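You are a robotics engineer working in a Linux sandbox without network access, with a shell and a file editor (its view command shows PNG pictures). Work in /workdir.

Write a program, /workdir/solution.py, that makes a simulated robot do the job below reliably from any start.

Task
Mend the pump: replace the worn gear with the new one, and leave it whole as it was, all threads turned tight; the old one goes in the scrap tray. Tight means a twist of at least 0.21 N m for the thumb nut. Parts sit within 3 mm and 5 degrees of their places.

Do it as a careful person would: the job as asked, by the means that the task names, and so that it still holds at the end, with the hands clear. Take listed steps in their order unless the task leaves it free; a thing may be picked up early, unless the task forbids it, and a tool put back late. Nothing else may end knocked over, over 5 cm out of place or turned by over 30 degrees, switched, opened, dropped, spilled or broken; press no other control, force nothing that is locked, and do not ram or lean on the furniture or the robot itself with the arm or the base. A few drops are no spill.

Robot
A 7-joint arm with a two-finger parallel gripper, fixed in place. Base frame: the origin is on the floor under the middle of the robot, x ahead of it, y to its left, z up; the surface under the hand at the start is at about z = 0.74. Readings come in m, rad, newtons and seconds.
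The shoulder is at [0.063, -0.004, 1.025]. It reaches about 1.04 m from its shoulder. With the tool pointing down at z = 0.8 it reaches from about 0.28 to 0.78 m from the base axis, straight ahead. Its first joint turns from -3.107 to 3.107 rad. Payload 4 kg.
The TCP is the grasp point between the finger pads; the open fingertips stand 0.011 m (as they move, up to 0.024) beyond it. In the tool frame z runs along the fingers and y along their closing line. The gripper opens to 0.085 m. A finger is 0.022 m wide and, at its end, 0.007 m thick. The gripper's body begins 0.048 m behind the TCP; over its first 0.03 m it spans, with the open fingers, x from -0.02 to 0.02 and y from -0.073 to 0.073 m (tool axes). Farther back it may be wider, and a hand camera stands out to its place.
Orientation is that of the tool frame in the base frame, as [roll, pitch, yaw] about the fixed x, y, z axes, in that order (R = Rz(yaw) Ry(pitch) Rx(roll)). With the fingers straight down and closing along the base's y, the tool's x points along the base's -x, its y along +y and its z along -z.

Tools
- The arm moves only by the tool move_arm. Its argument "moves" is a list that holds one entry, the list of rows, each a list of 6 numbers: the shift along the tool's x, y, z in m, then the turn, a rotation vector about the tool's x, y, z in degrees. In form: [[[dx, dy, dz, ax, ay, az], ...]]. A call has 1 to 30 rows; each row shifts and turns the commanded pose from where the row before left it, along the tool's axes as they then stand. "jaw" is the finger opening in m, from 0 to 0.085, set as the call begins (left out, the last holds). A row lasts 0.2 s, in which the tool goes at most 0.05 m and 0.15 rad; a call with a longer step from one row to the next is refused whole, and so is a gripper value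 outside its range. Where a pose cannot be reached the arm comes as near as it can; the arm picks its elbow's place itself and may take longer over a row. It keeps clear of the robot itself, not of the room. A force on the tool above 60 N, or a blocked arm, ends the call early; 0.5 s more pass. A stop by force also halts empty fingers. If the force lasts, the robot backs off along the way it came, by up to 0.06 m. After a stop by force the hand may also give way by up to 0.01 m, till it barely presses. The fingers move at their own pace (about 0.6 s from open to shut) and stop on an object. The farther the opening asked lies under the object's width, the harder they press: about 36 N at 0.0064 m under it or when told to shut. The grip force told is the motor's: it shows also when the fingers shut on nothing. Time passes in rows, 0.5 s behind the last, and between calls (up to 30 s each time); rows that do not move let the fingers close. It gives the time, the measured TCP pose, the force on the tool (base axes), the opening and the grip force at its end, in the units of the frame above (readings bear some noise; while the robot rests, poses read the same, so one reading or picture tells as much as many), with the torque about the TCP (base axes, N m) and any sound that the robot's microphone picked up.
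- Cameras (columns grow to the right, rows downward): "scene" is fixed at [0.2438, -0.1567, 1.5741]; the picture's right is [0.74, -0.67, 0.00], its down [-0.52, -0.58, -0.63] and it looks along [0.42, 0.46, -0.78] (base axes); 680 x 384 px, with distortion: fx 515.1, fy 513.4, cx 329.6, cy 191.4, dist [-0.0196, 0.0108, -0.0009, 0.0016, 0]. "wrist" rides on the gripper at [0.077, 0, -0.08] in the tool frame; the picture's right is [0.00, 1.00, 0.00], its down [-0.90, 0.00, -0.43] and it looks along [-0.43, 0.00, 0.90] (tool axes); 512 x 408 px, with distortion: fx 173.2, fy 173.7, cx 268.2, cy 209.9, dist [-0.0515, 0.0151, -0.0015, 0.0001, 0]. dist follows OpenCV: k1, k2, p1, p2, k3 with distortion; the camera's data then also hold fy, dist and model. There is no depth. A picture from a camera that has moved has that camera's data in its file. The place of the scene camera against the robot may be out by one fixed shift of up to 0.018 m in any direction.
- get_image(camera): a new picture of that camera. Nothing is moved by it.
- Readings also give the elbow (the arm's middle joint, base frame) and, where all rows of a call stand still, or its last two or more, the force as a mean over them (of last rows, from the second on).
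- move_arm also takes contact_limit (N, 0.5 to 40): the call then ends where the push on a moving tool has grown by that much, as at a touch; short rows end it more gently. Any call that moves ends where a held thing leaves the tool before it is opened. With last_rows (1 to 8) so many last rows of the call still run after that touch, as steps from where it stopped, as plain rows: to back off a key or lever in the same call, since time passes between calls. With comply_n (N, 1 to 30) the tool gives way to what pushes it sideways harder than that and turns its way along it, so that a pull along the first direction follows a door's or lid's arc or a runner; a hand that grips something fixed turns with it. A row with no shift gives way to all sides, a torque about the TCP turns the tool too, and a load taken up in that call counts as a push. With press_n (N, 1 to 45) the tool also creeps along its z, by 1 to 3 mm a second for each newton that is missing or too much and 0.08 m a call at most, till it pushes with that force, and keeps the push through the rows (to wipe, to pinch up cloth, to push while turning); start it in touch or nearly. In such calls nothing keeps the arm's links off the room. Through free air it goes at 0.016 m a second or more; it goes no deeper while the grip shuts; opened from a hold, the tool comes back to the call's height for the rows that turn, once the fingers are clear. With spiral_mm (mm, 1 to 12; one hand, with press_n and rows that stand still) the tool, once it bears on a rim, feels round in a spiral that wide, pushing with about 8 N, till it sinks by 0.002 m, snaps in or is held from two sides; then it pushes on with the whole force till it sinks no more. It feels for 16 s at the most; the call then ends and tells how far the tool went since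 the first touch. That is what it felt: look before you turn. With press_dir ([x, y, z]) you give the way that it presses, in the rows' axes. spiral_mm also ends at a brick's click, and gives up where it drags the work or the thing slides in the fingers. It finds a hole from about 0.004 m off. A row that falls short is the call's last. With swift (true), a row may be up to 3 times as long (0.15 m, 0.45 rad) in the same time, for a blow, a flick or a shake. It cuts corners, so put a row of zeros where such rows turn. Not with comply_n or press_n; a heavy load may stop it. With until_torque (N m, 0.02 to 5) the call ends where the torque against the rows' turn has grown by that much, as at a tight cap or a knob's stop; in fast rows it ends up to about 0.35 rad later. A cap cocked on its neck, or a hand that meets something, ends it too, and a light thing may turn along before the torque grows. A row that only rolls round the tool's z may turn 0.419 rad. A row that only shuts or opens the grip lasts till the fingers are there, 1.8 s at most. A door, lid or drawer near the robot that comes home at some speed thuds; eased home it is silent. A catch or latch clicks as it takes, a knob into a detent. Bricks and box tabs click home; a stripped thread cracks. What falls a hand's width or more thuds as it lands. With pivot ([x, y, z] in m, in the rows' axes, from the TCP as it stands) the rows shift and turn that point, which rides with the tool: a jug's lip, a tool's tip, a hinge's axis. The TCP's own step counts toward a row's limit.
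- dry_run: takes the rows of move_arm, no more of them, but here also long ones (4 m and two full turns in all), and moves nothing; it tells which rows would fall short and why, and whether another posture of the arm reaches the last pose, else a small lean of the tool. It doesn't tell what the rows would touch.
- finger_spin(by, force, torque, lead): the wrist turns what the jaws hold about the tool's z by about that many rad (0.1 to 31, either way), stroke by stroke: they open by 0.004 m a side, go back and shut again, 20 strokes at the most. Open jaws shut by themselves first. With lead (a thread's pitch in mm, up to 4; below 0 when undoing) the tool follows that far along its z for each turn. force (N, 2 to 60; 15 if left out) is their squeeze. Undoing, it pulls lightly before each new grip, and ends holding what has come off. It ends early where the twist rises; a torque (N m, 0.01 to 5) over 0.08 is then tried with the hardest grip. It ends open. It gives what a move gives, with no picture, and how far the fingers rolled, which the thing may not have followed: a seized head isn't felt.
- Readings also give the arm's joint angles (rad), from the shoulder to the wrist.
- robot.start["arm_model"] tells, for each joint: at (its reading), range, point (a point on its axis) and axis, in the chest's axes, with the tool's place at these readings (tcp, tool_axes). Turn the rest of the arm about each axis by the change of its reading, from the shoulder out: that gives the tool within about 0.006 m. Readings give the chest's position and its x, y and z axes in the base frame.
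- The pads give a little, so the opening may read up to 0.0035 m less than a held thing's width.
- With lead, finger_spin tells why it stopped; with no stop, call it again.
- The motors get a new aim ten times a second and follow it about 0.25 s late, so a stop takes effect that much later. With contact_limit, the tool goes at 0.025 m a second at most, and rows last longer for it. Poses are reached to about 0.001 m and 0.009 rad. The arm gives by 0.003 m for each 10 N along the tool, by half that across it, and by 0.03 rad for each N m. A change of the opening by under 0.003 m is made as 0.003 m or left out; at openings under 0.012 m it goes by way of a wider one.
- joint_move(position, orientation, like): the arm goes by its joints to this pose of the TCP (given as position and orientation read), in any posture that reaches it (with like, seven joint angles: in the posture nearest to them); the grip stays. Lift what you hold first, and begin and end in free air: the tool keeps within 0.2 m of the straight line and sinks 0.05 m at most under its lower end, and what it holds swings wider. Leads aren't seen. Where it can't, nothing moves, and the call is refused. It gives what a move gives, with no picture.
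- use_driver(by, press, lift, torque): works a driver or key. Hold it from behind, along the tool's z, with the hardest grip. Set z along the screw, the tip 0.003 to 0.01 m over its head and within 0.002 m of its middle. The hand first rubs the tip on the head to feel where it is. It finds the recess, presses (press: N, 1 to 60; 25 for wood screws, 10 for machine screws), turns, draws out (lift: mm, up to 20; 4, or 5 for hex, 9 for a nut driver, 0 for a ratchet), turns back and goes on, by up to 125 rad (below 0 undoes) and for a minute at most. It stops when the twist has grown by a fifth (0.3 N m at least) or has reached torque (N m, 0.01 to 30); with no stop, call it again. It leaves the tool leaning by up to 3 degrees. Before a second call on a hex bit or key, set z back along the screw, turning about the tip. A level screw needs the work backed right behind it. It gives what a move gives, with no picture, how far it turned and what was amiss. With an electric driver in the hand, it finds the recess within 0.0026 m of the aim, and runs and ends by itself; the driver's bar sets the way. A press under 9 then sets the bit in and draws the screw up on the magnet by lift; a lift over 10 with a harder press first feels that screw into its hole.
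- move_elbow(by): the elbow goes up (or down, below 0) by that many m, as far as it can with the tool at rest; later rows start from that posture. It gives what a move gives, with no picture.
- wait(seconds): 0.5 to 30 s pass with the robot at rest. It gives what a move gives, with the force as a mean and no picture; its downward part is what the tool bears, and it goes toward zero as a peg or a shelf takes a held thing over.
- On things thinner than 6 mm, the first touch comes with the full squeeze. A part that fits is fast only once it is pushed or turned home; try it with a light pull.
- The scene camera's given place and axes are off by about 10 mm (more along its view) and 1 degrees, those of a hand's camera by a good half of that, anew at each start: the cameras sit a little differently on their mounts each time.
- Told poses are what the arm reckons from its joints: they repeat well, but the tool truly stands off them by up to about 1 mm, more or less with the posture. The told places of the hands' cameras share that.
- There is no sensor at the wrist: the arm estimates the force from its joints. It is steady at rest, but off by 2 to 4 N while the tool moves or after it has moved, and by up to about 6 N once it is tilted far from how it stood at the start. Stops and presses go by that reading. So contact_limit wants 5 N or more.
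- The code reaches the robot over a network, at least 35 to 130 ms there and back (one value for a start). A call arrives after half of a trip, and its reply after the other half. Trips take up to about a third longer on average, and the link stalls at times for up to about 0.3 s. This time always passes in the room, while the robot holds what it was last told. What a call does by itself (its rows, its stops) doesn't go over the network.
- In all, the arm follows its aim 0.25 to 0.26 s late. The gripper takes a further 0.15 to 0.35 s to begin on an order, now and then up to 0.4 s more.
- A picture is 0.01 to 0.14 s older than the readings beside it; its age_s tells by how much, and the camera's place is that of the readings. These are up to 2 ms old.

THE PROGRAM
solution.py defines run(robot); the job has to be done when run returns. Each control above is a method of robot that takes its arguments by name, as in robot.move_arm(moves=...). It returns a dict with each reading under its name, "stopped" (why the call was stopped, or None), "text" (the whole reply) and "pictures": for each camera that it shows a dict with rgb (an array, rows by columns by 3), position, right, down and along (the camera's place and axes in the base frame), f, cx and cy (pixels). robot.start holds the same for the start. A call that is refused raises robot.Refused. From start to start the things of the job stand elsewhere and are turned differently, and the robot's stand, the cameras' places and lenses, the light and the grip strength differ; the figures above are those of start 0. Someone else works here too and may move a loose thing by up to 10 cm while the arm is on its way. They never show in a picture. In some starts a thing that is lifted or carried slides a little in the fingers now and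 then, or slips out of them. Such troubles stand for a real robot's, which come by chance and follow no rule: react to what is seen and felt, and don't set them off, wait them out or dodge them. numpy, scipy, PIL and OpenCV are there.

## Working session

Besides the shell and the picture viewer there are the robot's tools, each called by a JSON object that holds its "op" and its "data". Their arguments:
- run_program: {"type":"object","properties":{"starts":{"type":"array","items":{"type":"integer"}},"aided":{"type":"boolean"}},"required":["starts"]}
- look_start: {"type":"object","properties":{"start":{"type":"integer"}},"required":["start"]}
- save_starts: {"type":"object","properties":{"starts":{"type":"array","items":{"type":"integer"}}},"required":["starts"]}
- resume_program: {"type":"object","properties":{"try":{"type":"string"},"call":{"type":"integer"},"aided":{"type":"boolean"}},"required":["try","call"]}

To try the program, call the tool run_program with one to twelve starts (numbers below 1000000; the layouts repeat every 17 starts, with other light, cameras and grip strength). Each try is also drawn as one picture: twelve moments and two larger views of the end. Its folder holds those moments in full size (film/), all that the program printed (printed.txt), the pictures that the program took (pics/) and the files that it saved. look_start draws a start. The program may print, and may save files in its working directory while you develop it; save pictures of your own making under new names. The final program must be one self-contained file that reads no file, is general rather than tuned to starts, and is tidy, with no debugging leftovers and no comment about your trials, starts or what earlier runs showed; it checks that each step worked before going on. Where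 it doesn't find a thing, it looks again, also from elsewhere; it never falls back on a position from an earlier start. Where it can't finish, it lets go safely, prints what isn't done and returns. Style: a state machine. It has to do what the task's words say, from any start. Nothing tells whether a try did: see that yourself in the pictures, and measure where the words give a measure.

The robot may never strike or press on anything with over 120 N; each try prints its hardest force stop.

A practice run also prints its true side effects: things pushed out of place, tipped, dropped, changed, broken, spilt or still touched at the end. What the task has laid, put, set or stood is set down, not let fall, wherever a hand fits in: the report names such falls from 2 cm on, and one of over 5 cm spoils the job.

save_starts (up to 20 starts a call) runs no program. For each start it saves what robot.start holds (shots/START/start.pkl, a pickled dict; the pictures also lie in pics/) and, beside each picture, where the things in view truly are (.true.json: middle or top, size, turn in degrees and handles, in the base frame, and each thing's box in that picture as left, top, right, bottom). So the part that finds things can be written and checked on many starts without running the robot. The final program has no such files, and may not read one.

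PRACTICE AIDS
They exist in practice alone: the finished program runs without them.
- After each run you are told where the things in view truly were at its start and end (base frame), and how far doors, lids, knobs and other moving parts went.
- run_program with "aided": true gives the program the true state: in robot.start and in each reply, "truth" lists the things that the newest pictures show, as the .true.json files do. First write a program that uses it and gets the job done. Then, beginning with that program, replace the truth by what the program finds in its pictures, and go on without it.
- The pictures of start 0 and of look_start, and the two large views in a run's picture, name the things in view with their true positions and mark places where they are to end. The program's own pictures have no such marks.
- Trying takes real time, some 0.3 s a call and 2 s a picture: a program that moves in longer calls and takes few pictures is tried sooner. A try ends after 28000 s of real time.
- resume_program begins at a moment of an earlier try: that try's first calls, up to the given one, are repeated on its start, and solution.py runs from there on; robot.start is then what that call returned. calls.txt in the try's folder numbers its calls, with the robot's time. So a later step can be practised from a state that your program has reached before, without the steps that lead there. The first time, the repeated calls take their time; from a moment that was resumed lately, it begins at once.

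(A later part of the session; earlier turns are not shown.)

```bash
cd /workdir/dev; cat g_bench.py g_skills.py
```

```text
from g_arm import *
# ---------------------------------------------------------------- the bench: what is where, and how to get at it

APPROACH = 0.045
LEAFLET_SLOPE = 2.7


class Bench:
    """Map of the table, and the choice of grasps, free places and ways that keep clear of what is on it."""

    def __init__(self, arm):
        self.arm = arm
        self.table = 0.74
        self.pump = None  # on the table, x along it and y away from the robot
        self.parts = []
        self.others = np.zeros((0, 3))  # points on the things that the job doesn't need
        self.spots = self.room = None  # places in front of the pump, and how far around each the mat is bare

    def on_pump(self, along=0.0, across=0.0, height=0.0):
        return apply(self.pump, [along, across, height])

    def seat(self, along, height):
        return self.pump @ frame((along, 0, height))

    def place_pump(self, place):
        yaw = yaw_of(place) + np.pi * (place[:3, 1] @ (place[:3, 3] - self.arm.shoulder) < 0)
        self.pump = frame([*place[:2, 3], self.table], yaw)

    def solids(self, without=None):
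        parts = [part for part in self.parts if part not in (without, self.arm.load)]
        return np.concatenate([apply(self.pump, PUMP), *(apply(part.place, part.kind.solid) for part in parts)])

    def chart(self, views):
        """Whatever else covers the mat is an obstacle: low, or behind the pump the leaflet that leans back."""
        cell = 0.004
        along, across = np.meshgrid(np.arange(-0.5, 0.5, cell), np.arange(-0.42, 0.36, cell), indexing="ij")
        grid = apply(self.pump, np.dstack([along, across, 0 * along]))
        layers = from_above(views, "thing", grid)
        mat = (layers < 0.4).any(0)
        known = np.concatenate([self.solids(), *(apply(part.place, filled(part.kind.pieces)) for part in self.parts)])
        unknown = ~mat & (cKDTree(known[:, :2]).query(grid[..., :2], distance_upper_bound=0.02)[0] > 0.008)
        tall = ndimage.binary_opening(ndimage.binary_closing(unknown & (across > 0.05)), np.ones((12, 12)))
        tall = ndimage.binary_dilation(tall)
        low = grid[ndimage.binary_opening(unknown & np.isfinite(layers).any(0))]
        rise = np.minimum(tall.cumsum(1) * cell * LEAFLET_SLOPE, 0.27)
        self.others = np.concatenate([grid[tall] + rise[tall, None] * UP, low + 0.02 * UP, low + 0.01 * UP])
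        front = across < -0.09
        self.spots, self.room = grid[front], ndimage.distance_transform_edt(np.pad(mat, 1))[1:-1, 1:-1][front] * cell

    def obstacles(self, without=None):
        return cKDTree(np.concatenate([self.others, self.solids(without)]))

    def possible(self, part, place):
        """Whether a part could be at a place: not inside anything, and borne by something."""
        distances = self.obstacles(part).query(apply(place, part.kind.solid), distance_upper_bound=0.01)[0]
        lowest = part.kind.lowest(place) - self.table
        return lowest > -0.007 and (distances < 0.0025).mean() < 0.2 and min(lowest, distances.min()) < 0.008

    def gaps(self, pose, spheres, obstacles):
        """Distance of each sphere of the hand from the table and from the nearest obstacle."""
        centres = apply(tool_of(pose), spheres[:, :3])
        distances = obstacles.query(centres, distance_upper_bound=0.1)[0]
        return np.minimum(distances, centres[:, 2] - self.table) - spheres[:, 3]

    def trouble(self, pose, opening, obstacles):
        """Cost of a pose: none if it is roomy and near in heading, infinite if it is out of reach or hits something."""
        if not self.arm.reaches(pose):
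            return np.inf
        spheres = hand_spheres(opening)
        gaps = self.gaps(pose, spheres, obstacles)
        if gaps.min() < 0.001 or self.gaps(backed(pose, APPROACH / 2), spheres, obstacles).min() < 0.001:
            return np.inf
        cramped = np.maximum(0.008 + spheres[:, 3] / 2 - gaps, 0).sum()
        wound = max(abs(self.arm.posture(pose)[2]) - 2.5, 0)
        return 30 * cramped + 2 * wound + np.linalg.norm(pose[4:]) + 0.08 * abs(pose[3] - self.arm.aim[3])

    def best_grasp(self, part, place):
        """Cost, pose and grip of the best way to take a part that stands at a place."""
        obstacles = self.obstacles(part)
        best = np.inf, None, None
        for cost, tips, grip in sorted(part.kind.grasps(place), key=lambda grasp: grasp[0]):
            if cost < best[0] and tips[2, 2] < -0.55:
                pose = self.arm.unwound(pose_of(tips @ frame(-fingertip(grip.width) * UP)))
                cost += self.trouble(pose, grip.opening, obstacles)
                if cost < best[0] and self.arm.reaches(backed(pose, APPROACH)):
                    best = cost, pose, grip
        return best

    def nudges(self, part):
        """Start and end pose for each way to push a part along with the shut fingers, those toward free room first."""
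        others, every = self.obstacles(part), self.obstacles()
        body, ways = apply(part.place, part.kind.solid), []
        for angle in sorted(turns(8), key=lambda a: -others.query(body + 0.02 * direction(a))[0].mean()):
            push = direction(angle)
            behind = part.middle - (((part.middle - body) @ push).max() + 0.011) * push
            heights = np.arange(body[:, 2].min() + 0.004, body[:, 2].max() - 0.003, 0.003) + fingertip(0)
            for height, side in itertools.product(heights, (-1, 1)):
                start = self.arm.unwound(np.r_[behind[:2], height, angle + side * np.pi / 2, 0, 0])
                end = shifted(start, 0.03 * push)
                costs = [self.trouble(pose, 0, others) for pose in np.linspace(start, end, 5)]
                if self.trouble(start, 0, every) + sum(costs) < np.inf:
                    ways.append((start, end))
                    break
        return ways

    def releases(self, part, spot, floor, tilt):
        """Cost, pose and placement for each way to set the held part down at a spot with that tilt."""
        obstacles = self.obstacles()
        level = part.hold[1 if part.grip.low else 0, :3]  # the tool's axis that stays level
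        spin = np.pi / 2 - np.arctan2(level[1], level[0])
        for yaw, flip in itertools.product(turns(24), turns(2)):
            place = part.kind.resting(np.r_[spot[:2], yaw, tilt, spin + flip], floor)
            tool = place @ np.linalg.inv(part.hold)
            if tool[2, 2] < -0.5:
                pose = self.arm.unwound(pose_of(tool))
                cost = self.trouble(pose, part.grip.opening, obstacles)
                if cost < np.inf and self.arm.reaches(backed(pose, APPROACH)):
                    yield cost, pose, place

    def free_spot(self, near, radius):
        """The place nearest to a point, in front of the pump and in easy reach, with the mat bare around it."""
        room = np.minimum(self.room, cKDTree(self.solids()[:, :2]).query(self.spots[:, :2])[0])
        reach = np.linalg.norm(self.spots[:, :2] - self.arm.shoulder[:2], axis=1)
        faults = np.maximum(radius - room, 0) + np.maximum(abs(reach - 0.51) - 0.1, 0)
        return self.spots[(np.linalg.norm(self.spots - near, axis=1) + 10 * faults).argmin()]

    def shun(self, spot):
        self.room = np.minimum(self.room, np.linalg.norm(self.spots - spot, axis=1) - 0.04)

    def route(self, goal, opening):
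        """Poses that lead to the goal as low and as straight as the obstacles allow."""
        arm, obstacles, spheres = self.arm, self.obstacles(), hand_spheres(opening)
        if arm.load:
            spheres = np.r_[spheres, np.pad(apply(arm.load.hold, arm.load.kind.solid[::5]), [(0, 0), (0, 1)])]
        best = -np.inf, None
        for retreat, rise in itertools.product((0, 0.08, 0.16), (0.115, 0.135, 0.16, 0.2, 0.25)):
            first, last = (shifted(pose, max(self.table + rise - pose[2], 0) * UP) for pose in (arm.aim, goal))
            way = [first, *(shifted(pose, -retreat * self.pump[:3, 1]) for pose in (first, last) if retreat), last]
            way = [arm.within_reach(pose) for pose in way]
            gap = min(self.gaps(pose, spheres, obstacles).min()
                      for a, b in zip(way, way[1:]) for pose in np.linspace(a, b, 25))
            if gap > best[0] + 0.002:
                best = gap, [*way, goal]
            if gap > 0.015:
                break
        return best[1]
from g_bench import *
# ---------------------------------------------------------------- skills

SURE = 0.52  # likeness from which a part on the table counts as seen
FAINT = 0.38  # the same for a part on or against something, where its outline shows less
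OPEN = 0.085
TOPPLE = 0.75  # tilt at which the cover, held by its faces, is let go so that it comes to lie flat


class Worker:
    """Looking, picking, setting down and fitting."""

    def __init__(self, robot):
        self.robot = robot
        self.arm = Arm(robot)
        self.bench = Bench(self.arm)
        self.mount = np.zeros(6)  # how the hand camera sits off its told place: shift and turn

    def travel(self, goal, opening=OPEN):
        """Go through free air; a held part stays in the fingers, else they take the opening."""
        arm = self.arm
        if arm.load:
            stop = arm.move(*self.bench.route(goal, arm.load.grip.width))
        else:
            stop = arm.move(*self.bench.route(goal, opening), jaw=opening)
        if stop:
            raise Setback(f"the arm didn't get there ({stop})")

    def look(self):
        return View(self.robot.get_image(camera="wrist")["pictures"]["wrist"], self.mount)

    def look_down(self, point, offsets, rise=0.16):
        """Views of a point from above, one from each offset as far as the hand can get there."""
        arm, bench, views = self.arm, self.bench, []
        obstacles, height = bench.obstacles(), max(bench.table + rise, 2 * point[2] - bench.table + 0.05)
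        for offset in offsets:
            ways = []
            for share, heading in itertools.product((1, 0.5, 0), arm.aim[3] + turns(12)):
                position = point + share * offset - 0.045 * direction(heading)
                pose = arm.unwound(arm.within_reach(np.r_[position[:2], height, heading, 0, 0]))
                ways.append((bench.trouble(pose, OPEN, obstacles) - 2 * share, pose))
            cost, pose = min(ways, key=lambda way: way[0])
            if cost < np.inf:
                self.travel(pose)
                views.append(self.look())
        return views

    def look_around(self, point):
        return self.look_down(point, [0.08 * direction(yaw_of(self.bench.pump) + a - np.pi / 2) for a in turns(3)])

    def touch(self, point, above=0.025):
        """How far over a point the shut fingers feel a surface."""
        arm = self.arm
        pose = arm.unwound(np.r_[point + fingertip(0) * UP, arm.aim[3], 0, 0])
        if abs(arm.posture(pose)[2]) > 2.6:
            pose = arm.rolled(pose[:3], 0)
        self.travel(shifted(pose, above * UP), 0.001)
        arm.feel_to(shifted(pose, -0.012 * UP), 6)
        rise = arm.height - pose[2]
        arm.move(shifted(pose, above * UP))
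        return rise

    def rise_of(self, part, above=0.025):
        """How far a part stands over its seat, by touch."""
        return self.touch(apply(part.seat, part.kind.height * UP), above)

    def identify(self, part, views, centre, radius, anywhere=True):
        """Take the best match for a part in the views, on the table or else anywhere; gives its score, 0 for none."""
        bench, kind = self.bench, part.kind
        others, solids = cKDTree(bench.others[:, :2]), cKDTree(bench.solids(part))

        def vacant(point):
            return kind is TRAY or min(others.query(point[:2])[0], solids.query(point)[0]) > 0.005

        def ranked(found, least, askew):
            found = [(score - 0.12 * part.failures(place), place) for score, place in found]
            return [(score - 0.07 * askew + 0.03 * (abs(place[2, 2] - part.place[2, 2]) < 0.1), place, askew)
                    for score, place in found
                    if score > least and vacant(kind.middle(place)) and bench.possible(part, place)]

        matches = ranked(search(views, kind, centre, radius, [bench.table], vacant), SURE, False) if views else []
        if anywhere and len(views) > 1 and not any(match[0] > CLEAR for match in matches):
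            floors = bench.table + np.arange(0, 0.095, 0.01)
            found = [loosen(views, kind, part.place), *search(views, kind, centre, radius, floors, vacant)]
            matches += ranked(found, FAINT, True)
        if not matches:
            return 0
        score, place, askew = max(matches, key=lambda match: match[0])
        part.place = oriented(views, place, part.place) if kind is COVER else place
        part.askew |= askew
        return score

    def feel_for(self, part, highest):
        """Whether the fingers feel a part in its seat, or up to so far over it."""
        rise = self.rise_of(part, 0.045)
        place = frame(rise * UP) @ part.seat
        felt = -0.0025 < rise < highest and not part.failures(place)
        if felt:
            part.place, part.askew = place, True
        return felt

    def locate(self, part):
        """Find a part near its last known place, else anywhere in reach; gives the views that show it."""
        bench = self.bench
        stations = [bench.on_pump(u, v) for u in (0, -0.22, 0.22, -0.42, 0.42) for v in (0, -0.2)]
        stations = [point for point in stations if 0.3 < np.linalg.norm((point - self.arm.shoulder)[:2]) < 0.8]
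        last = np.r_[part.middle[:2], bench.table] if part.kind.lowest(part.place) > bench.table + 0.01 else part.middle
        over_seat = part.near_seat(0.05)
        for point in [last, *sorted(stations, key=lambda station: np.linalg.norm(station - last))]:
            views = self.look_around(point)
            score = self.identify(part, views, point, 0.2)
            if point is last and over_seat and score < SURE and self.feel_for(part, 0.0025 if score else 0.03):
                return []
            if score:
                if np.linalg.norm((part.middle - point)[:2]) < 0.05:
                    return views
                views = self.look_around(part.middle)
                if self.identify(part, views, part.middle, 0.05):
                    return views
        raise Setback(f"{part} isn't to be seen")

    def nudge(self, part):
        """Push a part that lies too cramped for a grasp a little aside, another way each time."""
        ways, tries = self.bench.nudges(part), part.failures(part.place)
        part.askew = True
        part.tried.append(part.place)
        if ways:
            start, end = ways[tries % len(ways)]
            self.travel(backed(start, APPROACH), 0.001)
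            if self.arm.feel_to(start) < 0.004:
                self.arm.feel_to(end, 10)

    def approach(self, part):
        """Bring the open fingers before the best grasp on a part, and give its pose and grip."""
        _, pose, grip = self.bench.best_grasp(part, part.place)
        if pose is None:
            self.nudge(part)
            raise Setback(f"the hand doesn't fit in at {part}")
        hover = backed(pose, APPROACH)
        if np.abs(hover - self.arm.aim).max() > 0.02 or abs(self.arm.reading["grip_width"] - grip.opening) > 0.003:
            self.travel(hover, grip.opening)
        self.arm.steady(hover)
        return pose, grip

    def still_there(self, part, views):
        """From the approach: check and sharpen what the views showed of a part."""
        near = self.look()
        return (self.identify(part, [*views, near], part.middle, 0.02)
                and likeness([near], part.kind.bodies, part.place) > 0.2)

    def pick(self, part):
        """Take a part from wherever it is by now, unless the hand holds it already."""
        arm = self.arm
        if arm.load is part:
            return
        for _ in range(3):
            views = [] if part.seated else self.locate(part)
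            self.approach(part)
            if not views or self.still_there(part, views):
                break
        else:
            raise Setback(f"{part} isn't where it was seen")
        pose, grip = self.approach(part)
        if arm.feel_to(pose, 8) > 0.004 or not arm.close_on(grip):
            part.tried.append(part.place)
            raise Setback(f"the fingers didn't get hold of {part}")
        hold = np.linalg.inv(tool_of(arm.measured())) @ part.place
        if grip.low:  # the pads centre the part and turn it square to them
            along = hold[:3, 0 if part.kind is COVER else 2]
            centre = apply(hold, (grip.low + BITE) * UP)
            hold = frame(centre * [0, -1, 0]) @ turned(np.cross(along, along * [1, 0, 1]), centre) @ hold
        self.lift(part, hold, grip)

    def lift(self, part, hold, grip):
        """Raise a gripped part gently off the table, or till it is clear of the pump."""
        arm, lowest = self.arm, part.kind.lowest(part.place) - self.bench.table
        part.hold, part.grip, part.tried, arm.load = hold, grip, [], part
        rise = 0.03 if lowest < 0.008 else max(STUD_TOP + 0.01 - lowest, 0.015)
        if arm.feel_to(arm.within_reach(shifted(arm.aim, rise * UP)), 15) > 0.005:
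            arm.load = None
            raise Setback(f"{part} is stuck")

    def release(self, place):
        """Open, note where the part now is, and back away from it."""
        arm = self.arm
        part, arm.load = arm.load, None
        part.place, part.askew = place, False
        arm.jaw(part.grip.opening)
        arm.move(backed(arm.aim, APPROACH))

    def lower(self, pose, place):
        """From above a pose: set the held part down till it bears, and let go."""
        if self.arm.feel_to(shifted(pose, -0.012 * UP)) > 0.021:
            self.bench.shun(place[:3, 3])
            raise Setback(f"{self.arm.load} met something on the way down")
        self.release(place)

    def park(self, near):
        """Set the held part on a free place: upright, or failing that so that the next grasp can turn it further."""
        bench, part = self.bench, self.arm.load
        spot = bench.free_spot(near, 0.1 if part.kind is COVER or part.hold[2, 2] > -0.9 else 0.06)
        for tilt in (0, np.pi / 2, np.pi) if part.grip.low or part.kind is not COVER else [TOPPLE]:
            ways = sorted(bench.releases(part, spot, bench.table, tilt), key=lambda way: way[0])
            if tilt:
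                ways = [(cost + bench.best_grasp(part, place)[0], pose, place) for cost, pose, place in ways[:16]]
            elif part.kind is COVER:
                ways = [(cost - place[:3, 0] @ part.seat[:3, 0], pose, place) for cost, pose, place in ways]
            if ways:
                _, pose, place = min(ways, key=lambda way: way[0])
                self.travel(shifted(pose, 0.025 * UP))
                return self.lower(pose, place)
        bench.shun(spot)
        raise Setback(f"there is no way to set {part} down")

    def put_aside(self, part, near):
        """Bring a part to stand upright on a free place, over as many grasps as that takes."""
        for _ in range(5):
            self.pick(part)
            self.park(near)
            if part.place[2, 2] > 0.99:
                return
        raise Setback(f"{part} doesn't stand up")

    def fetch(self, part):
        """Get a part into the hand along its axis, standing it up in the open first if it takes that."""
        for _ in range(4):
            self.pick(part)
            if part.grip.width == part.kind.grips[0].width and part.hold[2, 2] < -0.997 and not part.askew:
                return
            self.put_aside(part, self.bench.on_pump(0, -0.15))
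        raise Setback(f"{part} can't be held upright")

    def check_hold(self):
        """See how the held gear is turned, and whether it has slid between the pads."""
        part, view = self.arm.load, self.look()
        tool, bite = tool_of(self.arm.measured()), (fingertip(part.grip.width) - BITE) * UP

        def slid(x):
            return frame((x[0], 0, x[1])) @ turned((0, x[2], 0), bite) @ part.hold @ frame(yaw=x[3])

        def shows(x):
            return likeness([view], part.kind.bodies, tool @ slid(x))

        fits = [fit([view], part.kind.bodies, lambda x: tool @ slid(x), [0, 0, 0, spin], [0.001, 0.001, 0.01, 0.1],
                    (8, 5, 3, 2, 2)) for spin in (0, -TOOTH / 3, TOOTH / 3)]
        best = max(fits, key=shows)
        if shows(best) > max(FAINT, shows(np.zeros(4)) + 0.08):
            part.hold = slid(best)

    def home_pose(self, place):
        """The pose in which the held part is at a place."""
        return self.arm.unwound(pose_of(place @ np.linalg.inv(self.arm.load.hold)))

    def present(self, place):
        """Hold the part over a place on the pump, clear of the studs."""
        pose = shifted(self.home_pose(place), (self.bench.table + STUD_TOP + 0.012 - place[2, 3]) * UP)
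        if np.abs(pose - self.arm.aim).max() > 0.02:
            self.travel(pose)
        self.arm.steady(pose)

    def insert(self, pose, force):
        """Lower the held part toward a pose, feeling round for the way in if it hangs; tells how far it stays over."""
        arm = self.arm
        arm.feel_to(shifted(arm.aim, (pose[2] - 0.004 - arm.aim[2]) * UP))
        if arm.height - pose[2] > 0.003:
            arm.move(arm.aim, arm.aim, arm.aim, bound=True, press_n=force, spiral_mm=4)
        return arm.height - pose[2]
```

```bash
cd /workdir/dev; cat g_job.py harness.py; cat /workdir/tools/lg.sh /workdir/tools/ev.sh
```

```text
from g_skills import *
# ---------------------------------------------------------------- the job

STROKE = 5.0  # of the wrist, in rad
TWIST = 0.36  # N m, well over what counts as tight
PATIENCE = 8  # setbacks that one step may have


class State(Enum):
    FIND_PUMP = auto()
    SURVEY = auto()
    REMOVE_NUTS = auto()
    REMOVE_COVER = auto()
    FIND_WORN_GEAR = auto()
    SCRAP_WORN_GEAR = auto()
    FIT_NEW_GEAR = auto()
    FIT_COVER = auto()
    FIT_NUTS = auto()
    TIGHTEN_NUTS = auto()
    CHECK = auto()
    DONE = auto()


class Repair(Worker):
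    """The state machine. Each state has a method of its name that does one step, checks it and gives the next state.

    After a setback the hand gets clear and the state is entered again; it takes up the work as it then finds it."""

    def __init__(self, robot):
        super().__init__(robot)
        self.cover = self.tray = self.new = self.worn = self.kept = None
        self.nuts = []
        self.pending = []  # the nuts that the present state has yet to deal with

    # -- finding everything

    def find_pump(self):
        arm, bench = self.arm, self.bench
        arm.elbow_up()
        floors = [bench.table + COVER_SEAT]
        for bearing in (0.9, -0.9, 0):
            scene = View(self.robot.get_image(camera="scene")["pictures"]["scene"])
            for score, place in search([scene], COVER, arm.shoulder, 0.85, floors)[:1]:
                if score > 0.4:
                    pose = arm.rolled(np.r_[place[:2, 3], bench.table + 0.24], 1.5)
                    arm.move(arm.within_reach(shifted(pose, -0.05 * direction(pose[3]))), jaw=OPEN)
                    found = search([self.look()], COVER, place[:3, 3], 0.15, floors)
                    if found and found[0][0] > 0.25:
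                        bench.place_pump(found[0][1])
                        return State.SURVEY
            arm.move(arm.rolled(arm.shoulder + 0.4 * direction(bearing) + 0.05 * UP, 0))
        raise Setback("the pump isn't to be seen")

    def tour(self, stops):
        """Views from stops given as along, across and height from the pump, and roll."""
        arm, bench, views = self.arm, self.bench, []
        for *position, roll in stops:
            pose = np.r_[bench.on_pump(*position), yaw_of(bench.pump) + np.pi / 2 + roll, 0, 0]
            arm.move(arm.unwound(arm.within_reach(pose)), jaw=OPEN)
            views.append(self.look())
        return views

    def calibrate(self, views):
        """Fit the pump's place and the camera's mount together."""
        bench = self.bench
        bodies = [([COVER.corners + COVER_SEAT * UP], "blue"), (PLATE, "thing"),
                  ([piece + [side * STUD, 0, NUT_SEAT] for piece in NUT.pieces for side in (-1, 1)], "dark")]

        def place_of(x):
            self.mount[:] = x[3:]
            return frame([*x[:2], bench.table], x[2])

        start = np.r_[bench.pump[:2, 3], yaw_of(bench.pump), self.mount]
        spread = [0.02, 0.02, 0.1, *[0.01] * 6]
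        place = place_of(fit(views, bodies, place_of, start, spread, (24, 18, 12, 8, 5, 3, 2, 2)))
        if likeness(views, bodies[:1], place) < 0.4:
            self.mount[:] = 0
            raise Setback("the pictures of the pump don't agree")
        bench.pump = place

    def survey(self):
        """Look at the pump from all sides and feel its height, find the tray and the new gear, and map the table."""
        bench = self.bench
        around = [(0.03 * np.sin(roll), -0.03 * np.cos(roll), 0.145, roll) for roll in (2.3, 0.8, -0.8, -2.3)]
        over = [(u, v, 0.21, 0) for u, v in ((-0.2, -0.04), (-0.12, -0.2), (0.12, -0.2), (0.2, -0.04), (0, -0.04))]
        farther = [(u, v, 0.3, 0) for u, v in ((0.35, -0.15), (0, -0.25), (-0.35, -0.15), (0, -0.1))]
        views = self.tour(around[:2] + over + around[2:])
        self.calibrate(views)
        bench.table += self.touch(bench.on_pump(height=NUT_SEAT))
        self.calibrate(views)
        self.cover = Part(COVER, seat=bench.seat(0, COVER_SEAT))
        self.nuts = [Part(NUT, seat=bench.seat(side * STUD, NUT_SEAT)) for side in (-1, 1)]
        self.tray, self.new = Part(TRAY, bench.pump), Part(NEW_GEAR, bench.pump)
        bench.parts = [self.cover, *self.nuts]
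        for part in (self.tray, self.new):
            if not self.identify(part, views, bench.on_pump(), 0.42, anywhere=False):
                views += self.tour(farther)
                if not self.identify(part, views, bench.on_pump(), 0.6, anywhere=False):
                    raise Setback(f"{part} isn't to be seen")
            bench.parts.append(part)
        bench.chart(views)
        self.pending = list(self.nuts)
        return State.REMOVE_NUTS

    # -- working a nut on its stud

    def on_stud(self, nut):
        """Whether a nut is on its stud, where it may also have fallen."""
        if nut.askew and not nut.seated:
            self.locate(nut)
            if nut.near_seat(0.004):
                nut.place = nut.seat
        return nut.seated

    def nut_rise(self, nut):
        rise = self.rise_of(nut)
        if not -0.003 < rise < 0.01:
            nut.place, nut.askew = nut.seat.copy(), False
            raise Setback("the thumb nut isn't on its stud")
        return rise

    def nut_pose(self, nut, rise, roll):
        """Pose that grips a nut which is so far up its stud."""
        return self.arm.rolled(apply(nut.seat, (rise + NUT_GRIP.low + fingertip(NUT_GRIP.width)) * UP), roll)

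    def grip_nut(self, pose):
        """Grip a nut on its stud: anew after rolling back, or else coming from above."""
        arm = self.arm
        if np.linalg.norm(pose[:3] - arm.measured()[:3]) < 0.008:
            arm.jaw(NUT_GRIP.opening)
            arm.move(shifted(arm.aim, (pose[2] - arm.aim[2]) * UP))
            arm.move(shifted(arm.aim, roll=pose[3] - arm.aim[3]))
            arm.steady(pose)
        else:
            self.travel(shifted(pose, 0.03 * UP), NUT_GRIP.opening)
            arm.steady(shifted(pose, 0.03 * UP))
            if arm.feel_to(pose, 8) > 0.004:
                raise Setback("the fingers met something on the way to the thumb nut")
        if not arm.close_on(NUT_GRIP):
            raise Setback("the fingers missed the thumb nut")

    def leave_nut(self):
        self.arm.jaw(NUT_GRIP.opening)
        self.arm.move(shifted(self.arm.aim, 0.035 * UP))

    def stroke(self, angle, **options):
        """Turn the gripped nut along its thread; above 0 undoes. Tells what stopped it."""
        return self.arm.move(shifted(self.arm.aim, angle * LEAD * UP, angle), bound=True, **options)

    def comes_off(self):
        """Whether the gripped nut follows a light pull."""
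        before = self.arm.height
        self.arm.move(shifted(self.arm.aim, 0.005 * UP), bound=True)
        return self.arm.height - before > 0.0035

    def bears_twist(self):
        """Turn the gripped nut on; tells whether the twist got high, even if the pads then slid."""
        stop = self.arm.call(self.robot.finger_spin, by=12, lead=2000 * np.pi * LEAD, torque=TWIST, force=30)
        slid_at = re.search(r"at about ([\d.]+) N m", stop)
        return float(slid_at[1]) > 0.85 * TWIST if slid_at else "torque asked for" in stop

    def unscrew(self, nut):
        rise = self.nut_rise(nut)
        for _ in range(14):
            self.grip_nut(self.nut_pose(nut, rise, -STROKE / 2))
            stop = self.stroke(STROKE)
            if stop:
                raise Setback(f"the thumb nut doesn't turn ({stop})")
            rise = min(rise + STROKE * LEAD, 0.008)
            if self.comes_off():
                return self.lift(nut, frame((NUT_GRIP.low + fingertip(NUT_GRIP.width)) * UP, 0, np.pi), NUT_GRIP)
        raise Setback("the thumb nut doesn't come off")

    def start_thread(self, nut):
        arm = self.arm
        self.fetch(nut)
        place = nut.seat @ frame(yaw=self.nut_pose(nut, 0, STROKE / 2)[3] - self.home_pose(nut.seat)[3])
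        self.present(place)
        if self.insert(self.home_pose(place), 6) > 0.012:
            raise Setback("the thumb nut doesn't find its stud")
        self.stroke(-STROKE, press_n=5)
        if self.comes_off():
            raise Setback("the thumb nut doesn't take the thread")
        self.release(nut.seat)

    def run_down(self, nut):
        """Screw a nut to within a short turn of the cover; one that doesn't get there is taken off again."""
        rise = self.nut_rise(nut)
        for _ in range(2):
            while rise > 5 * LEAD:
                self.grip_nut(self.nut_pose(nut, rise, STROKE / 2))
                angle = min(STROKE, rise / LEAD - 4)
                rise -= angle * LEAD
                if self.stroke(-angle, until_torque=0.3):
                    break
            self.leave_nut()
            rise = self.nut_rise(nut)
            if rise < 0.002:
                return
        self.unscrew(nut)
        raise Setback("the thumb nut doesn't run down its thread")

    # -- taking the pump apart

    def remove_nuts(self):
        nut = self.pending[0]
        if self.on_stud(nut):
            self.unscrew(nut)
        self.put_aside(nut, self.bench.on_pump((-0.13, 0.13)[self.nuts.index(nut)], -0.12))
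        self.pending.remove(nut)
        return State.REMOVE_NUTS if self.pending else State.REMOVE_COVER

    def remove_cover(self):
        self.put_aside(self.cover, self.bench.on_pump(0, -0.14))
        return State.FIND_WORN_GEAR

    def teeth(self, seat, views, colour):
        """What the views show of a colour at even steps round the ring of teeth of a gear in its seat."""
        face = (GEAR_FACE - GEAR_SEAT) * UP
        ring = [[face + radius * direction(a) for a in turns(120)] for radius in (0.0145, 0.0155, 0.0165)]
        return np.nanmean(from_above(views, colour, apply(seat, ring)), (0, 1))

    def find_worn_gear(self):
        bench = self.bench
        views = self.look_down(bench.on_pump(), [0 * UP], 0.13)
        seats = [bench.seat(side * BORE, GEAR_SEAT) for side in (-1, 1)]
        rust = [self.teeth(seat, views, "brown").mean() for seat in seats]
        if not abs(rust[1] - rust[0]) > 0.08:
            raise Setback("it isn't clear which gear is worn")
        self.kept, self.worn = Part(NEW_GEAR, seat=seats[np.argmin(rust)]), Part(WORN_GEAR, seat=seats[np.argmax(rust)])
        self.new.seat = self.worn.seat
        bench.parts += [self.kept, self.worn]
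        return State.SCRAP_WORN_GEAR

    def scrapped(self):
        """Whether the worn gear shows inside the tray's rim."""
        views = self.locate(self.tray)
        x, y = np.meshgrid(np.arange(-0.06, 0.06, CELL), np.arange(-0.04, 0.04, CELL))
        floor = apply(self.tray.place, np.dstack([x, y, np.full_like(x, TRAY_FLOOR)]))
        brown = (from_above(views, "brown", floor + 0.018 * UP) > 0.7).mean(0) > 0.5
        if brown.sum() * CELL ** 2 < 0.0003:
            return False
        self.worn.place = frame(floor[brown].mean(0))
        return True

    def lay_in_tray(self):
        bench, tray = self.bench, self.tray
        for _ in range(4):
            ways = [(cost + 3 * tilt + 5 * abs(along), pose, place)
                    for tilt in (0, 0.25, 0.53, 1.57, 2.08) for along in (0, -0.02, 0.02) for cost, pose, place
                    in bench.releases(self.worn, apply(tray.place, [along, 0, 0]), bench.table + TRAY_FLOOR, tilt)]
            if not ways:
                raise Setback("the hand doesn't fit in at the scrap tray")
            _, pose, place = min(ways, key=lambda way: way[0])
            self.travel(shifted(pose, 0.04 * UP))
            expected = cKDTree(apply(tray.place, TRAY.corners))
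            if not self.identify(tray, [self.look()], tray.middle, 0.13):
                self.locate(tray)
            if expected.query(apply(tray.place, TRAY.corners))[0].max() < 0.006:
                return self.lower(pose, place)
        raise Setback("the scrap tray isn't where it was seen")

    def scrap_worn_gear(self):
        if self.worn.seated or not self.scrapped():
            self.pick(self.worn)
            self.lay_in_tray()
            if not self.scrapped():
                raise Setback("the worn gear doesn't stay in the tray")
        return State.CHECK if self.new.seated else State.FIT_NEW_GEAR

    # -- putting it together

    def fit_new_gear(self):
        arm, bench, gear = self.arm, self.bench, self.new
        views = self.look_down(self.kept.seat[:3, 3], [0 * UP], 0.13)
        mesh = TOOTH / 2 - np.angle(self.teeth(self.kept.seat, views, "light") @ np.exp(10j * turns(120))) / 10
        self.fetch(gear)

        def awkwardness(place):
            return bench.trouble(shifted(self.home_pose(place), 0.003 * UP), gear.grip.opening, obstacles)

        obstacles = bench.obstacles()
        place = min((gear.seat @ frame(yaw=mesh + a) for a in turns(10)), key=awkwardness)
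        self.present(place)
        self.check_hold()
        for turn in (0, TOOTH / 3, -TOOTH / 3):
            self.present(place @ frame(yaw=turn))
            if self.insert(self.home_pose(place), 8) < 0.006:
                return self.confirm(gear, 0.003, State.FIT_COVER)
            arm.feel_to(shifted(arm.aim, 0.03 * UP), 15)
        raise Setback("the new gear doesn't go in")

    def fit_cover(self):
        self.fetch(self.cover)
        for _ in range(3):
            self.present(self.cover.seat)
            if self.insert(self.home_pose(self.cover.seat), 10) < 0.008:
                self.pending = list(self.nuts)
                return self.confirm(self.cover, 0.002, State.FIT_NUTS)
            self.arm.feel_to(shifted(self.arm.aim, 0.03 * UP), 15)
        raise Setback("the cover doesn't go on")

    def confirm(self, part, slack, state):
        """Let go of a fitted part and feel that it is down in its seat; then the given state follows."""
        self.release(part.seat.copy())
        if abs(self.rise_of(part)) > slack:
            raise Setback(f"{part} isn't seated")
        part.place = part.seat
        return state

    def fit_nuts(self):
        nut = self.pending[0]
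        if not self.on_stud(nut):
            self.start_thread(nut)
        self.run_down(nut)
        self.pending.remove(nut)
        if self.pending:
            return State.FIT_NUTS
        self.pending = self.nuts[::-1]
        return State.TIGHTEN_NUTS

    def tighten_nuts(self):
        """A nut is tight when it bears the twist twice in a row and is down on the cover."""
        nut = self.pending[0]
        self.grip_nut(self.nut_pose(nut, 0.001, 0.5))
        if not any(self.bears_twist() and self.bears_twist() for _ in range(4)):
            raise Setback("the thumb nut doesn't get tight")
        self.leave_nut()
        if abs(self.rise_of(nut)) > 0.002:
            raise Setback("the thumb nut is tight but not down on the cover")
        self.pending.remove(nut)
        return State.TIGHTEN_NUTS if self.pending else State.CHECK

    def check(self):
        """The worn gear must still be in the tray; the hand ends high over the table."""
        if not self.scrapped():
            return State.SCRAP_WORN_GEAR
        self.travel(self.arm.rolled(self.bench.on_pump(0, -0.15, 0.25), 0))
        return State.DONE

    # -- running it

    def get_clear(self):
        """After a setback: draw back upward, and set down whatever the hand holds."""
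        arm = self.arm
        for _ in range(4):
            try:
                if not arm.load:
                    arm.jaw(min(arm.reading["grip_width"] + 0.012, OPEN))
                rise = max(self.bench.table + 0.14 - arm.aim[2], 0)
                arm.feel_to(arm.within_reach(shifted(arm.aim, rise * UP)), 15)
                return self.park(self.bench.on_pump(0, -0.15)) if arm.load else None
            except (Setback, self.robot.Refused) as setback:
                print(f"While getting clear: {setback}")
        if arm.load:
            arm.feel_to(np.r_[arm.aim[:2], self.bench.table, arm.aim[3:]])
            self.release(tool_of(arm.aim) @ arm.load.hold)

    def run(self):
        state, setbacks = State.FIND_PUMP, Counter()
        while state is not State.DONE:
            try:
                state = getattr(self, state.name.lower())()
            except (Setback, self.robot.Refused) as setback:
                print(f"{state.name}: {setback}")
                self.get_clear()
                setbacks[state] += 1
                if setbacks[state] > PATIENCE:
                    print("Not done:", ", ".join(s.name for s in State if state.value <= s.value < State.DONE.value))
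                    return
        print("The pump is mended and the worn gear lies in the scrap tray.")


def run(robot):
    Repair(robot).run()


# ================= development harness
import time, pickle, traceback
np.set_printoptions(suppress=True, precision=4, linewidth=200)
_LOG = open('log.txt', 'w')
def log(*a):
    print(*a, file=_LOG); _LOG.flush()
def _f(F):
    return f"{F[:3,3]} tilt {np.degrees(np.arccos(np.clip(F[2,2],-1,1))):.1f} yaw {np.degrees(yaw_of(F)):.1f}"
class Proxy:
    def __init__(s, r): s.r = r; s.start = r.start; s.Refused = r.Refused; s.n = 0; s.truth = None; s.t0 = time.time(); s.pics = []
    def __getattr__(s, name):
        def f(**k):
            r = getattr(s.r, name)(**k); s.n += 1
            if name == 'get_image':
                s.truth = r.get('truth'); s.pics.append((s.n, r['pictures'][k['camera']], s.truth))
                pickle.dump((s.pics[-1], JOB.mount.copy(), JOB.bench.table, JOB.bench.pump, JOB.arm.measured()), open(f'pic{s.n:03d}.pkl', 'wb'))
                log(f"  [{s.n}] image", *[f"\n        T {t['name']} {t['centre']} y{t['yaw']} t{t['tilt']}" for t in (s.truth or []) if 'centre' in t and t['name'] not in ('leaflet','pump gasket') and s.changed(t)])
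            else:
                o = {a: b for a, b in k.items() if a not in ('moves','position','orientation','like')}
                log(f"  [{s.n}] {name[:4]}{len(k['moves'][0]) if 'moves' in k else ''} {o or ''} t={r['clock']} p={np.array(r['position'])} o={r['orientation']} q7={r['joint angles'][6]:.2f} q3={r['joint angles'][2]:.1f} F={r['force']} Mz={r['torque'][2]} w={r['grip_width']} {(r['stopped'] or '')[:90]}",
                    *[l for l in r['text'].split('\n') if l.startswith(('the tool went','fingers rolled','out of reach','sound','heard')) or 'thud' in l or 'crack' in l or 'click' in l])
            return r
        return f
    seen = set()
    def changed(s, t):
        k = (t['name'], *t['centre'], t['yaw'], t['tilt']); new = k not in s.seen; s.seen.add(k); return new
def _wrap(cls, name, after=None):
    g = getattr(cls, name)
    def f(self, *a, **k):
        if name not in ('identify', 'teeth'): log(f"> {name}", *[x.kind.name for x in a if isinstance(x, Part)], f"(real {time.time()-JOB.robot.t0:.0f})")
        try: r = g(self, *a, **k)
        except Setback as e:
            if not getattr(e, 'told', 0): log('!! SETBACK', e); e.told = 1
            raise
        if after: log('<', name, after(self, r, *a))
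        return r
    setattr(cls, name, f)
for _s in State:
    if hasattr(Repair, _s.name.lower()): _wrap(Repair, _s.name.lower())
_wrap(Repair, 'calibrate', lambda s, r, *a: f"mount {s.mount*1000} table {s.bench.table:.4f} pump {_f(s.bench.pump)}")
_wrap(Worker, 'touch', lambda s, r, *a: f"{r*1000:.1f} mm")
_wrap(Worker, 'check_hold', lambda s, r: _f(s.arm.load.hold))
_wrap(Worker, 'lift', lambda s, r, *a: f"{_f(s.arm.load.hold)} {s.arm.load.grip}")
_wrap(Worker, 'insert', lambda s, r, *a: f"{r*1000:.1f} mm")
_wrap(Worker, 'identify', lambda s, r, p, *a: f"{r} {p.middle} t{np.degrees(np.arccos(np.clip(p.place[2,2],-1,1))):.0f} askew {p.askew}")
_wrap(Repair, 'teeth', lambda s, r, *a: f"{a[2]} mean {r.mean():.2f} amp {abs(r @ np.exp(10j*turns(120)))/60:.2f} phase {np.degrees(np.angle(r @ np.exp(10j*turns(120))))/10:.1f}")
_wrap(Worker, 'park'); _wrap(Worker, 'nudge'); _wrap(Worker, 'pick'); _wrap(Repair, 'get_clear'); _wrap(Repair, 'unscrew'); _wrap(Repair, 'start_thread'); _wrap(Repair, 'run_down')
_search = search
def search(views, kind, *a, **k):
    r = _search(views, kind, *a, **k)
    log('  search', kind.name, len(views), ' | '.join(f"{s:.2f} {kind.middle(F)} t{np.degrees(np.arccos(np.clip(F[2,2],-1,1))):.0f} y{np.degrees(yaw_of(F)):.1f}" for s, F in r[:3]))
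    return r
_fit = fit
def fit(views, bodies, place_of, start, spread, reaches):
    x = _fit(views, bodies, place_of, start, spread, reaches)
    if len(start) == 4: log('  inhand', x * 1000, round(likeness(views, bodies, place_of(start)), 2), round(likeness(views, bodies, place_of(x)), 2))
    return x
def run(robot):
    global JOB
    JOB = Repair(Proxy(robot))
    try:
        MODE(JOB)
    except Exception:
        log(traceback.format_exc()); print(traceback.format_exc()[-600:])
    log('end real', time.time() - JOB.robot.t0)
def MODE(job): job.run()
#!/bin/bash
# lg.sh run from-pattern [n-lines]
awk -v p="$2" 'f||$0~p{f=1;print}' /workdir/runs/$1/log.txt | sed -e 's/; the commanded p.*//' -e 's/the force on the tool changed by as much as was asked/TOUCH/' -e "s/'contact_limit'/cl/" -e 's/ q3=[-0-9.]*//' -e 's/ o=\[[^,]*, [^,]*, \([^]]*\)\]/ h=\1/' -e 's/  */ /g' | cut -c1-${4:-210} | head -${3:-60}
#!/bin/bash
for r in /workdir/runs/$1_*; do echo "== $(basename $r)"; grep -nE "^(##|!!|Trace|> nudge)" $r/log.txt | sed -e 's/ (real.*//' -e 's/!! SETBACK the //' -e 's/## FORCED //' -e 's/ out of the fingers//' -e 's/  */ /g' | grep -v "OK after 0" | cut -c1-70 | tr '\n' ';'; echo; done
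```

```bash
cd /workdir; tools/ev.sh 028; grep -n "run_down" runs/028_start6/log.txt runs/028_start11/log.txt; tools/lg.sh 028_start11 '> run_down' 70 230
```

```text
== 028_start11
267:## SLIDE new gear [-0.9 -2.2 5.8];328:## SLIDE new gear [-0.6 -3.9 -2.3];371:## SLIDE cover [ 2.4 -3.3 -5.9];424:## SLIDE cover [ 0.2 -0.9 -6.9];463:## SLIDE thumb nut [ 4.3 -3.9 3.4];543:## SLIDE thumb nut [-2.4 -0.1 -1.2];631:thumb nut doesn't run down its thread;720:## OK after 1;
== 028_start15
265:## SLIDE new gear [-4.4 -1.4 3. ];324:## SLIDE new gear [-3.7 -0.5 4. ];354:new gear doesn't go in;433:## OK after 1;456:## SLIDE cover [ 4.1 -3. 5.8];509:## SLIDE cover [ 3.1 -0.1 -3.4];548:## SLIDE thumb nut [ 0.3 -0.5 -5. ];631:## SLIDE thumb nut [-0.3 -3.5 -1.4];
== 028_start6
265:## SLIDE new gear [ 4.3 -3. -2.8];327:## SLIDE new gear [-1.8 -1.4 -0.2];369:cover slipped;417:## SLIDE cover [-1.6 -0.2 -5.3];430:## OK after 1;469:## SLIDE cover [ 2. -2.7 -5.5];471:cover slipped;494:> nudge cover;498:hand doesn't fit in at the cover;525:cover slipped;591:## OK after 3;613:fingers didn't get hold of the thumb nut;646:## SLIDE thumb nut [-3. -1. -5.1];712:## OK after 1;734:## SLIDE thumb nut [ 4.2 -3.6 4. ];821:thumb nut doesn't run down its thread;903:## OK after 1;
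== 028_start9
257:## SLIDE new gear [-4.8 -3.4 -6.4];321:## SLIDE new gear [-4.2 -1.6 -3.5];351:new gear doesn't go in;412:new gear slipped;494:## OK after 2;518:## SLIDE cover [-1.4 -1.8 2.3];570:## SLIDE cover [ 1.2 -2.1 -3.5];607:## SLIDE thumb nut [-0.8 -0.9 -5.6];690:## SLIDE thumb nut [-3.9 -1.3 -3. ];
runs/028_start6/log.txt:658:> run_down thumb nut (real 877)
runs/028_start6/log.txt:745:> run_down thumb nut (real 1004)
runs/028_start6/log.txt:860:> run_down thumb nut (real 1171)
runs/028_start11/log.txt:473:> run_down thumb nut (real 796)
runs/028_start11/log.txt:553:> run_down thumb nut (real 912)
runs/028_start11/log.txt:671:> run_down thumb nut (real 1063)
> run_down thumb nut (real 796)
> touch (real 796)
 [312] move3 {'jaw': 0.001} t=649.6 p=[0.6086 0.4057 0.8756] h=-1.867 q7=-2.47 F=[-1.5, -0.8, 0.5] Mz=-0.16 w=0.0 
 [313] move8 {cl: 6} t=651.6 p=[0.6086 0.4056 0.8583] h=-1.867 q7=-2.47 F=[-1.7, 0.0, 1.2] Mz=-0.06 w=0.0 stopped in row 7: TOUCH
 [314] move1 t=652.4 p=[0.6092 0.4053 0.8758] h=-1.867 q7=-2.47 F=[0.0, 0.0, 0.3] Mz=-0.2 w=0.0 
< touch 6.4 mm
 [315] move30 {'jaw': 0.044} t=659.6 p=[0.6093 0.4058 0.8737] h=2.162 q7=1.37 F=[-1.4, -0.2, 0.3] Mz=-0.1 w=0.044 
 [316] move8 {'jaw': 0.044} t=661.8 p=[0.6094 0.4054 0.8728] h=3.135 q7=2.31 F=[0.0, -1.4, 0.0] Mz=-0.12 w=0.044 
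 [317] move7 {cl: 8} t=663.9 p=[0.6093 0.4053 0.8427] h=3.133 q7=2.29 F=[-0.7, -0.7, 0.1] Mz=-0.05 w=0.044 
 [318] move1 {'jaw': 0} t=665.6 p=[0.6088 0.4045 0.8435] h=3.131 q7=2.29 F=[-3.5, -3.4, 0.9] Mz=0.0 w=0.028 
 [319] move13 {'until_torque': 0.3} t=670.9 p=[0.6092 0.4038 0.8422] h=-1.869 q7=-2.26 F=[-1.9, -5.6, 2.8] Mz=-0.21 w=0.028 
 [320] move1 {'jaw': 0.044} t=672.6 p=[0.6092 0.4038 0.8421] h=-1.871 q7=-2.26 F=[-0.9, -1.1, 0.1] Mz=-0.2 w=0.0444 
 [321] move1 t=673.4 p=[0.6092 0.4038 0.8422] h=-1.871 q7=-2.26 F=[-0.9, -1.1, 0.1] Mz=-0.2 w=0.0444 
 [322] move13 t=678.7 p=[0.6094 0.4052 0.8417] h=-3.134 q7=2.24 F=[-0.8, -0.7, 1.0] Mz=0.0 w=0.0444 
 [323] move1 t=679.5 p=[0.6085 0.4065 0.8416] h=3.136 q7=2.23 F=[-1.3, 0.0, 0.5] Mz=-0.18 w=0.0444 
 [324] move1 t=680.3 p=[0.6094 0.4053 0.8416] h=3.136 q7=2.23 F=[-0.9, -0.6, 0.4] Mz=-0.12 w=0.0444 
 [325] move1 {'jaw': 0} t=681.5 p=[0.6092 0.4042 0.8417] h=3.135 q7=2.23 F=[-1.9, -3.0, 0.4] Mz=0.0 w=0.0272 
 [326] move13 {'until_torque': 0.3} t=686.9 p=[0.6092 0.4042 0.8405] h=-1.878 q7=-2.26 F=[-2.5, -3.6, 2.1] Mz=-0.14 w=0.0272 
 [327] move1 {'jaw': 0.044} t=688.5 p=[0.6092 0.4043 0.8405] h=-1.881 q7=-2.27 F=[-1.6, 0.0, 0.4] Mz=-0.14 w=0.044 
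 [328] move1 t=689.3 p=[0.6096 0.4053 0.839 ] h=-1.866 q7=-2.26 F=[-1.6, -0.3, 0.5] Mz=-0.05 w=0.044 
 [329] move13 t=694.6 p=[0.6089 0.4057 0.8397] h=3.135 q7=2.22 F=[-1.2, -0.6, 0.0] Mz=-0.13 w=0.044 
 [330] move1 t=695.4 p=[0.6093 0.4055 0.8402] h=3.131 q7=2.22 F=[-1.3, -0.1, 0.2] Mz=-0.14 w=0.044 
 [331] move1 {'jaw': 0} t=697.1 p=[0.6096 0.4043 0.841 ] h=3.13 q7=2.22 F=[-1.2, -1.7, -0.2] Mz=-0.17 w=0.0276 
 [332] move13 {'until_torque': 0.3} t=704.7 p=[0.6094 0.4043 0.84 ] h=-1.873 q7=-2.26 F=[-2.3, -4.3, 2.5] Mz=-0.03 w=0.0276 
 [333] move1 {'jaw': 0.044} t=706.3 p=[0.6093 0.4044 0.84 ] h=-1.876 q7=-2.26 F=[-2.3, 0.5, 0.8] Mz=-0.21 w=0.0444 
 [334] move1 t=707.1 p=[0.6089 0.4055 0.84 ] h=-1.866 q7=-2.26 F=[-1.0, -0.5, 0.1] Mz=-0.3 w=0.0444 
 [335] move13 t=712.4 p=[0.61 0.4054 0.8401] h=3.138 q7=2.23 F=[-0.8, -1.6, 0.4] Mz=0.02 w=0.0444 
 [336] move1 t=713.2 p=[0.6092 0.405 0.8394] h=3.135 q7=2.22 F=[-1.0, -0.6, -1.1] Mz=0.02 w=0.0444 
 [337] move1 {'jaw': 0} t=714.4 p=[0.6088 0.4043 0.8389] h=3.133 q7=2.23 F=[-2.8, -3.0, -0.2] Mz=0.15 w=0.0276 
 [338] move13 {'until_torque': 0.3} t=719.7 p=[0.6095 0.4038 0.8378] h=-1.87 q7=-2.25 F=[0.1, -3.3, 0.6] Mz=-0.01 w=0.0276 
 [339] move1 {'jaw': 0.044} t=720.9 p=[0.6091 0.4062 0.8377] h=-1.871 q7=-2.26 F=[-0.6, 0.2, -0.8] Mz=0.12 w=0.044 
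 [340] move1 t=721.8 p=[0.6091 0.4061 0.8379] h=-1.869 q7=-2.26 F=[-0.6, 0.2, -0.9] Mz=0.11 w=0.044 
 [341] move13 t=727.0 p=[0.6089 0.4053 0.8372] h=-3.14 q7=2.23 F=[0.1, -0.5, -0.4] Mz=-0.15 w=0.044 
 [342] move1 t=727.8 p=[0.6087 0.4057 0.8387] h=3.138 q7=2.23 F=[-0.6, 0.6, 1.0] Mz=-0.07 w=0.044 
 [343] move1 {'jaw': 0} t=729.7 p=[0.6088 0.4045 0.8387] h=3.131 q7=2.22 F=[-1.4, -2.4, 1.8] Mz=-0.07 w=0.0276 
 [344] move13 {'until_torque': 0.3} t=735.8 p=[0.6091 0.4039 0.8373] h=-1.876 q7=-2.26 F=[-2.1, -5.3, 0.5] Mz=-0.06 w=0.0276 
 [345] move1 {'jaw': 0.044} t=737.4 p=[0.6091 0.4039 0.8373] h=-1.88 q7=-2.27 F=[-1.1, -0.4, -0.2] Mz=-0.08 w=0.044 
 [346] move1 t=738.4 p=[0.6095 0.4054 0.8375] h=-1.871 q7=-2.26 F=[-1.3, 0.3, 0.7] Mz=-0.09 w=0.044 
 [347] move13 t=743.6 p=[0.609 0.4057 0.8377] h=3.142 q7=2.23 F=[-0.5, 0.0, 0.1] Mz=-0.06 w=0.044 
 [348] move1 {'jaw': 0} t=745.1 p=[0.6092 0.4043 0.8377] h=3.138 q7=2.23 F=[-1.4, -2.2, 0.7] Mz=-0.06 w=0.0276 
 [349] move8 {'until_torque': 0.3} t=748.4 p=[0.6104 0.4049 0.8369] h=-0.04 q7=-0.40 F=[2.8, -0.7, 0.4] Mz=0.01 w=0.0276 
 [350] move1 {'jaw': 0.044} t=749.9 p=[0.6103 0.405 0.837 ] h=-0.04 q7=-0.40 F=[-2.0, -0.9, -0.3] Mz=-0.02 w=0.0444 
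 [351] move1 t=750.7 p=[0.6098 0.4048 0.8716] h=-0.033 q7=-0.42 F=[-1.5, 0.3, 0.1] Mz=-0.1 w=0.0444 
> touch (real 872)
 [352] move3 {'jaw': 0.001} t=752.5 p=[0.6083 0.4062 0.8769] h=-0.031 q7=-0.42 F=[-0.9, 0.7, -0.3] Mz=-0.19 w=0.0 
 [353] move8 {cl: 6} t=754.7 p=[0.6084 0.4055 0.8526] h=-0.031 q7=-0.41 F=[-2.1, -0.5, -0.8] Mz=-0.1 w=0.0 stopped in row 8: TOUCH
 [354] move1 t=755.5 p=[0.6101 0.4052 0.8763] h=-0.031 q7=-0.43 F=[-0.5, -0.1, -0.5] Mz=0.05 w=0.0 
< touch 0.7 mm
## OK after 0
> fit_nuts (real 876)
> start_thread thumb nut (real 876)
> pick thumb nut (real 876)
 [355] move8 {'jaw': 0.085} t=758.9 p=[0.3632 0.2972 0.9012] h=-0.033 q7=-0.27 F=[0.1, 0.2, -0.8] Mz=-0.01 w=0.0852 
 [356] image 
 T thumb nut [0.61, 0.404, 0.818] y32.0 t0
 [357] move6 {'jaw': 0.085} t=761.0 p=[0.4849 0.2273 0.9007] h=-0.035 q7=-0.02 F=[-1.1, -0.6, 0.4] Mz=0.02 w=0.0852 
 [358] image
 [359] move6 {'jaw': 0.085} t=763.4 p=[0.4835 0.3671 0.9005] h=-0.037 q7=-0.30 F=[-1.5, -0.7, 0.1] Mz=0.2 w=0.0852 
 [360] image
 search thumb nut 3 0.84 [0.4884 0.2961 0.75 ] t0 y-2.5 | 0.75 [0.489 0.2962 0.75 ] t180 y-175.2 | 0.75 [0.4902 0.2962 0.754 ] t91 y-84.9
< identify 0.8662484574317932 [0.4884 0.2961 0.75 ] t0 askew False
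 [361] move4 {'jaw': 0.044} t=766.2 p=[0.489 0.2961 0.8129] h=0.0 q7=-0.04 F=[-0.7, -0.4, -0.3] Mz=-0.2 w=0.0444 
 [362] image
 search thumb nut 4 0.82 [0.4888 0.2962 0.75 ] t0 y1.6 | 0.75 [0.4905 0.2961 0.754 ] t89 y-110.1 | 0.75 [0.4873 0.2961 0.7539] t90 y91.3
< identify 0.8525672841072083 [0.4888 0.2962 0.75 ] t0 askew False
 [363] move9 {cl: 8} t=769.3 p=[0.4885 0.2962 0.7683] h=0.0 q7=-0.01 F=[-1.4, -0.5, -0.1] Mz=-0.01 w=0.0444 
 [364] move1 {'jaw': 0} t=771.2 p=[0.4885 0.2963 0.7681] h=0.0 q7=-0.01 F=[-0.8, 0.8, -0.1] Mz=0.1 w=0.0276 
> lift thumb nut (real 890)
 [365] move7 {cl: 15} t=773.3 p=[0.4882 0.2969 0.7979] h=0.0 q7=-0.03 F=[-1.8, -1.3, -1.6] Mz=-0.07 w=0.0276 
< lift [ 0.0003 -0. 0.0276] tilt 179.9 yaw -1.6 Grip(width=0.0275, opening=0.044, low=0.0035, high=0.0165, cost=0)
```

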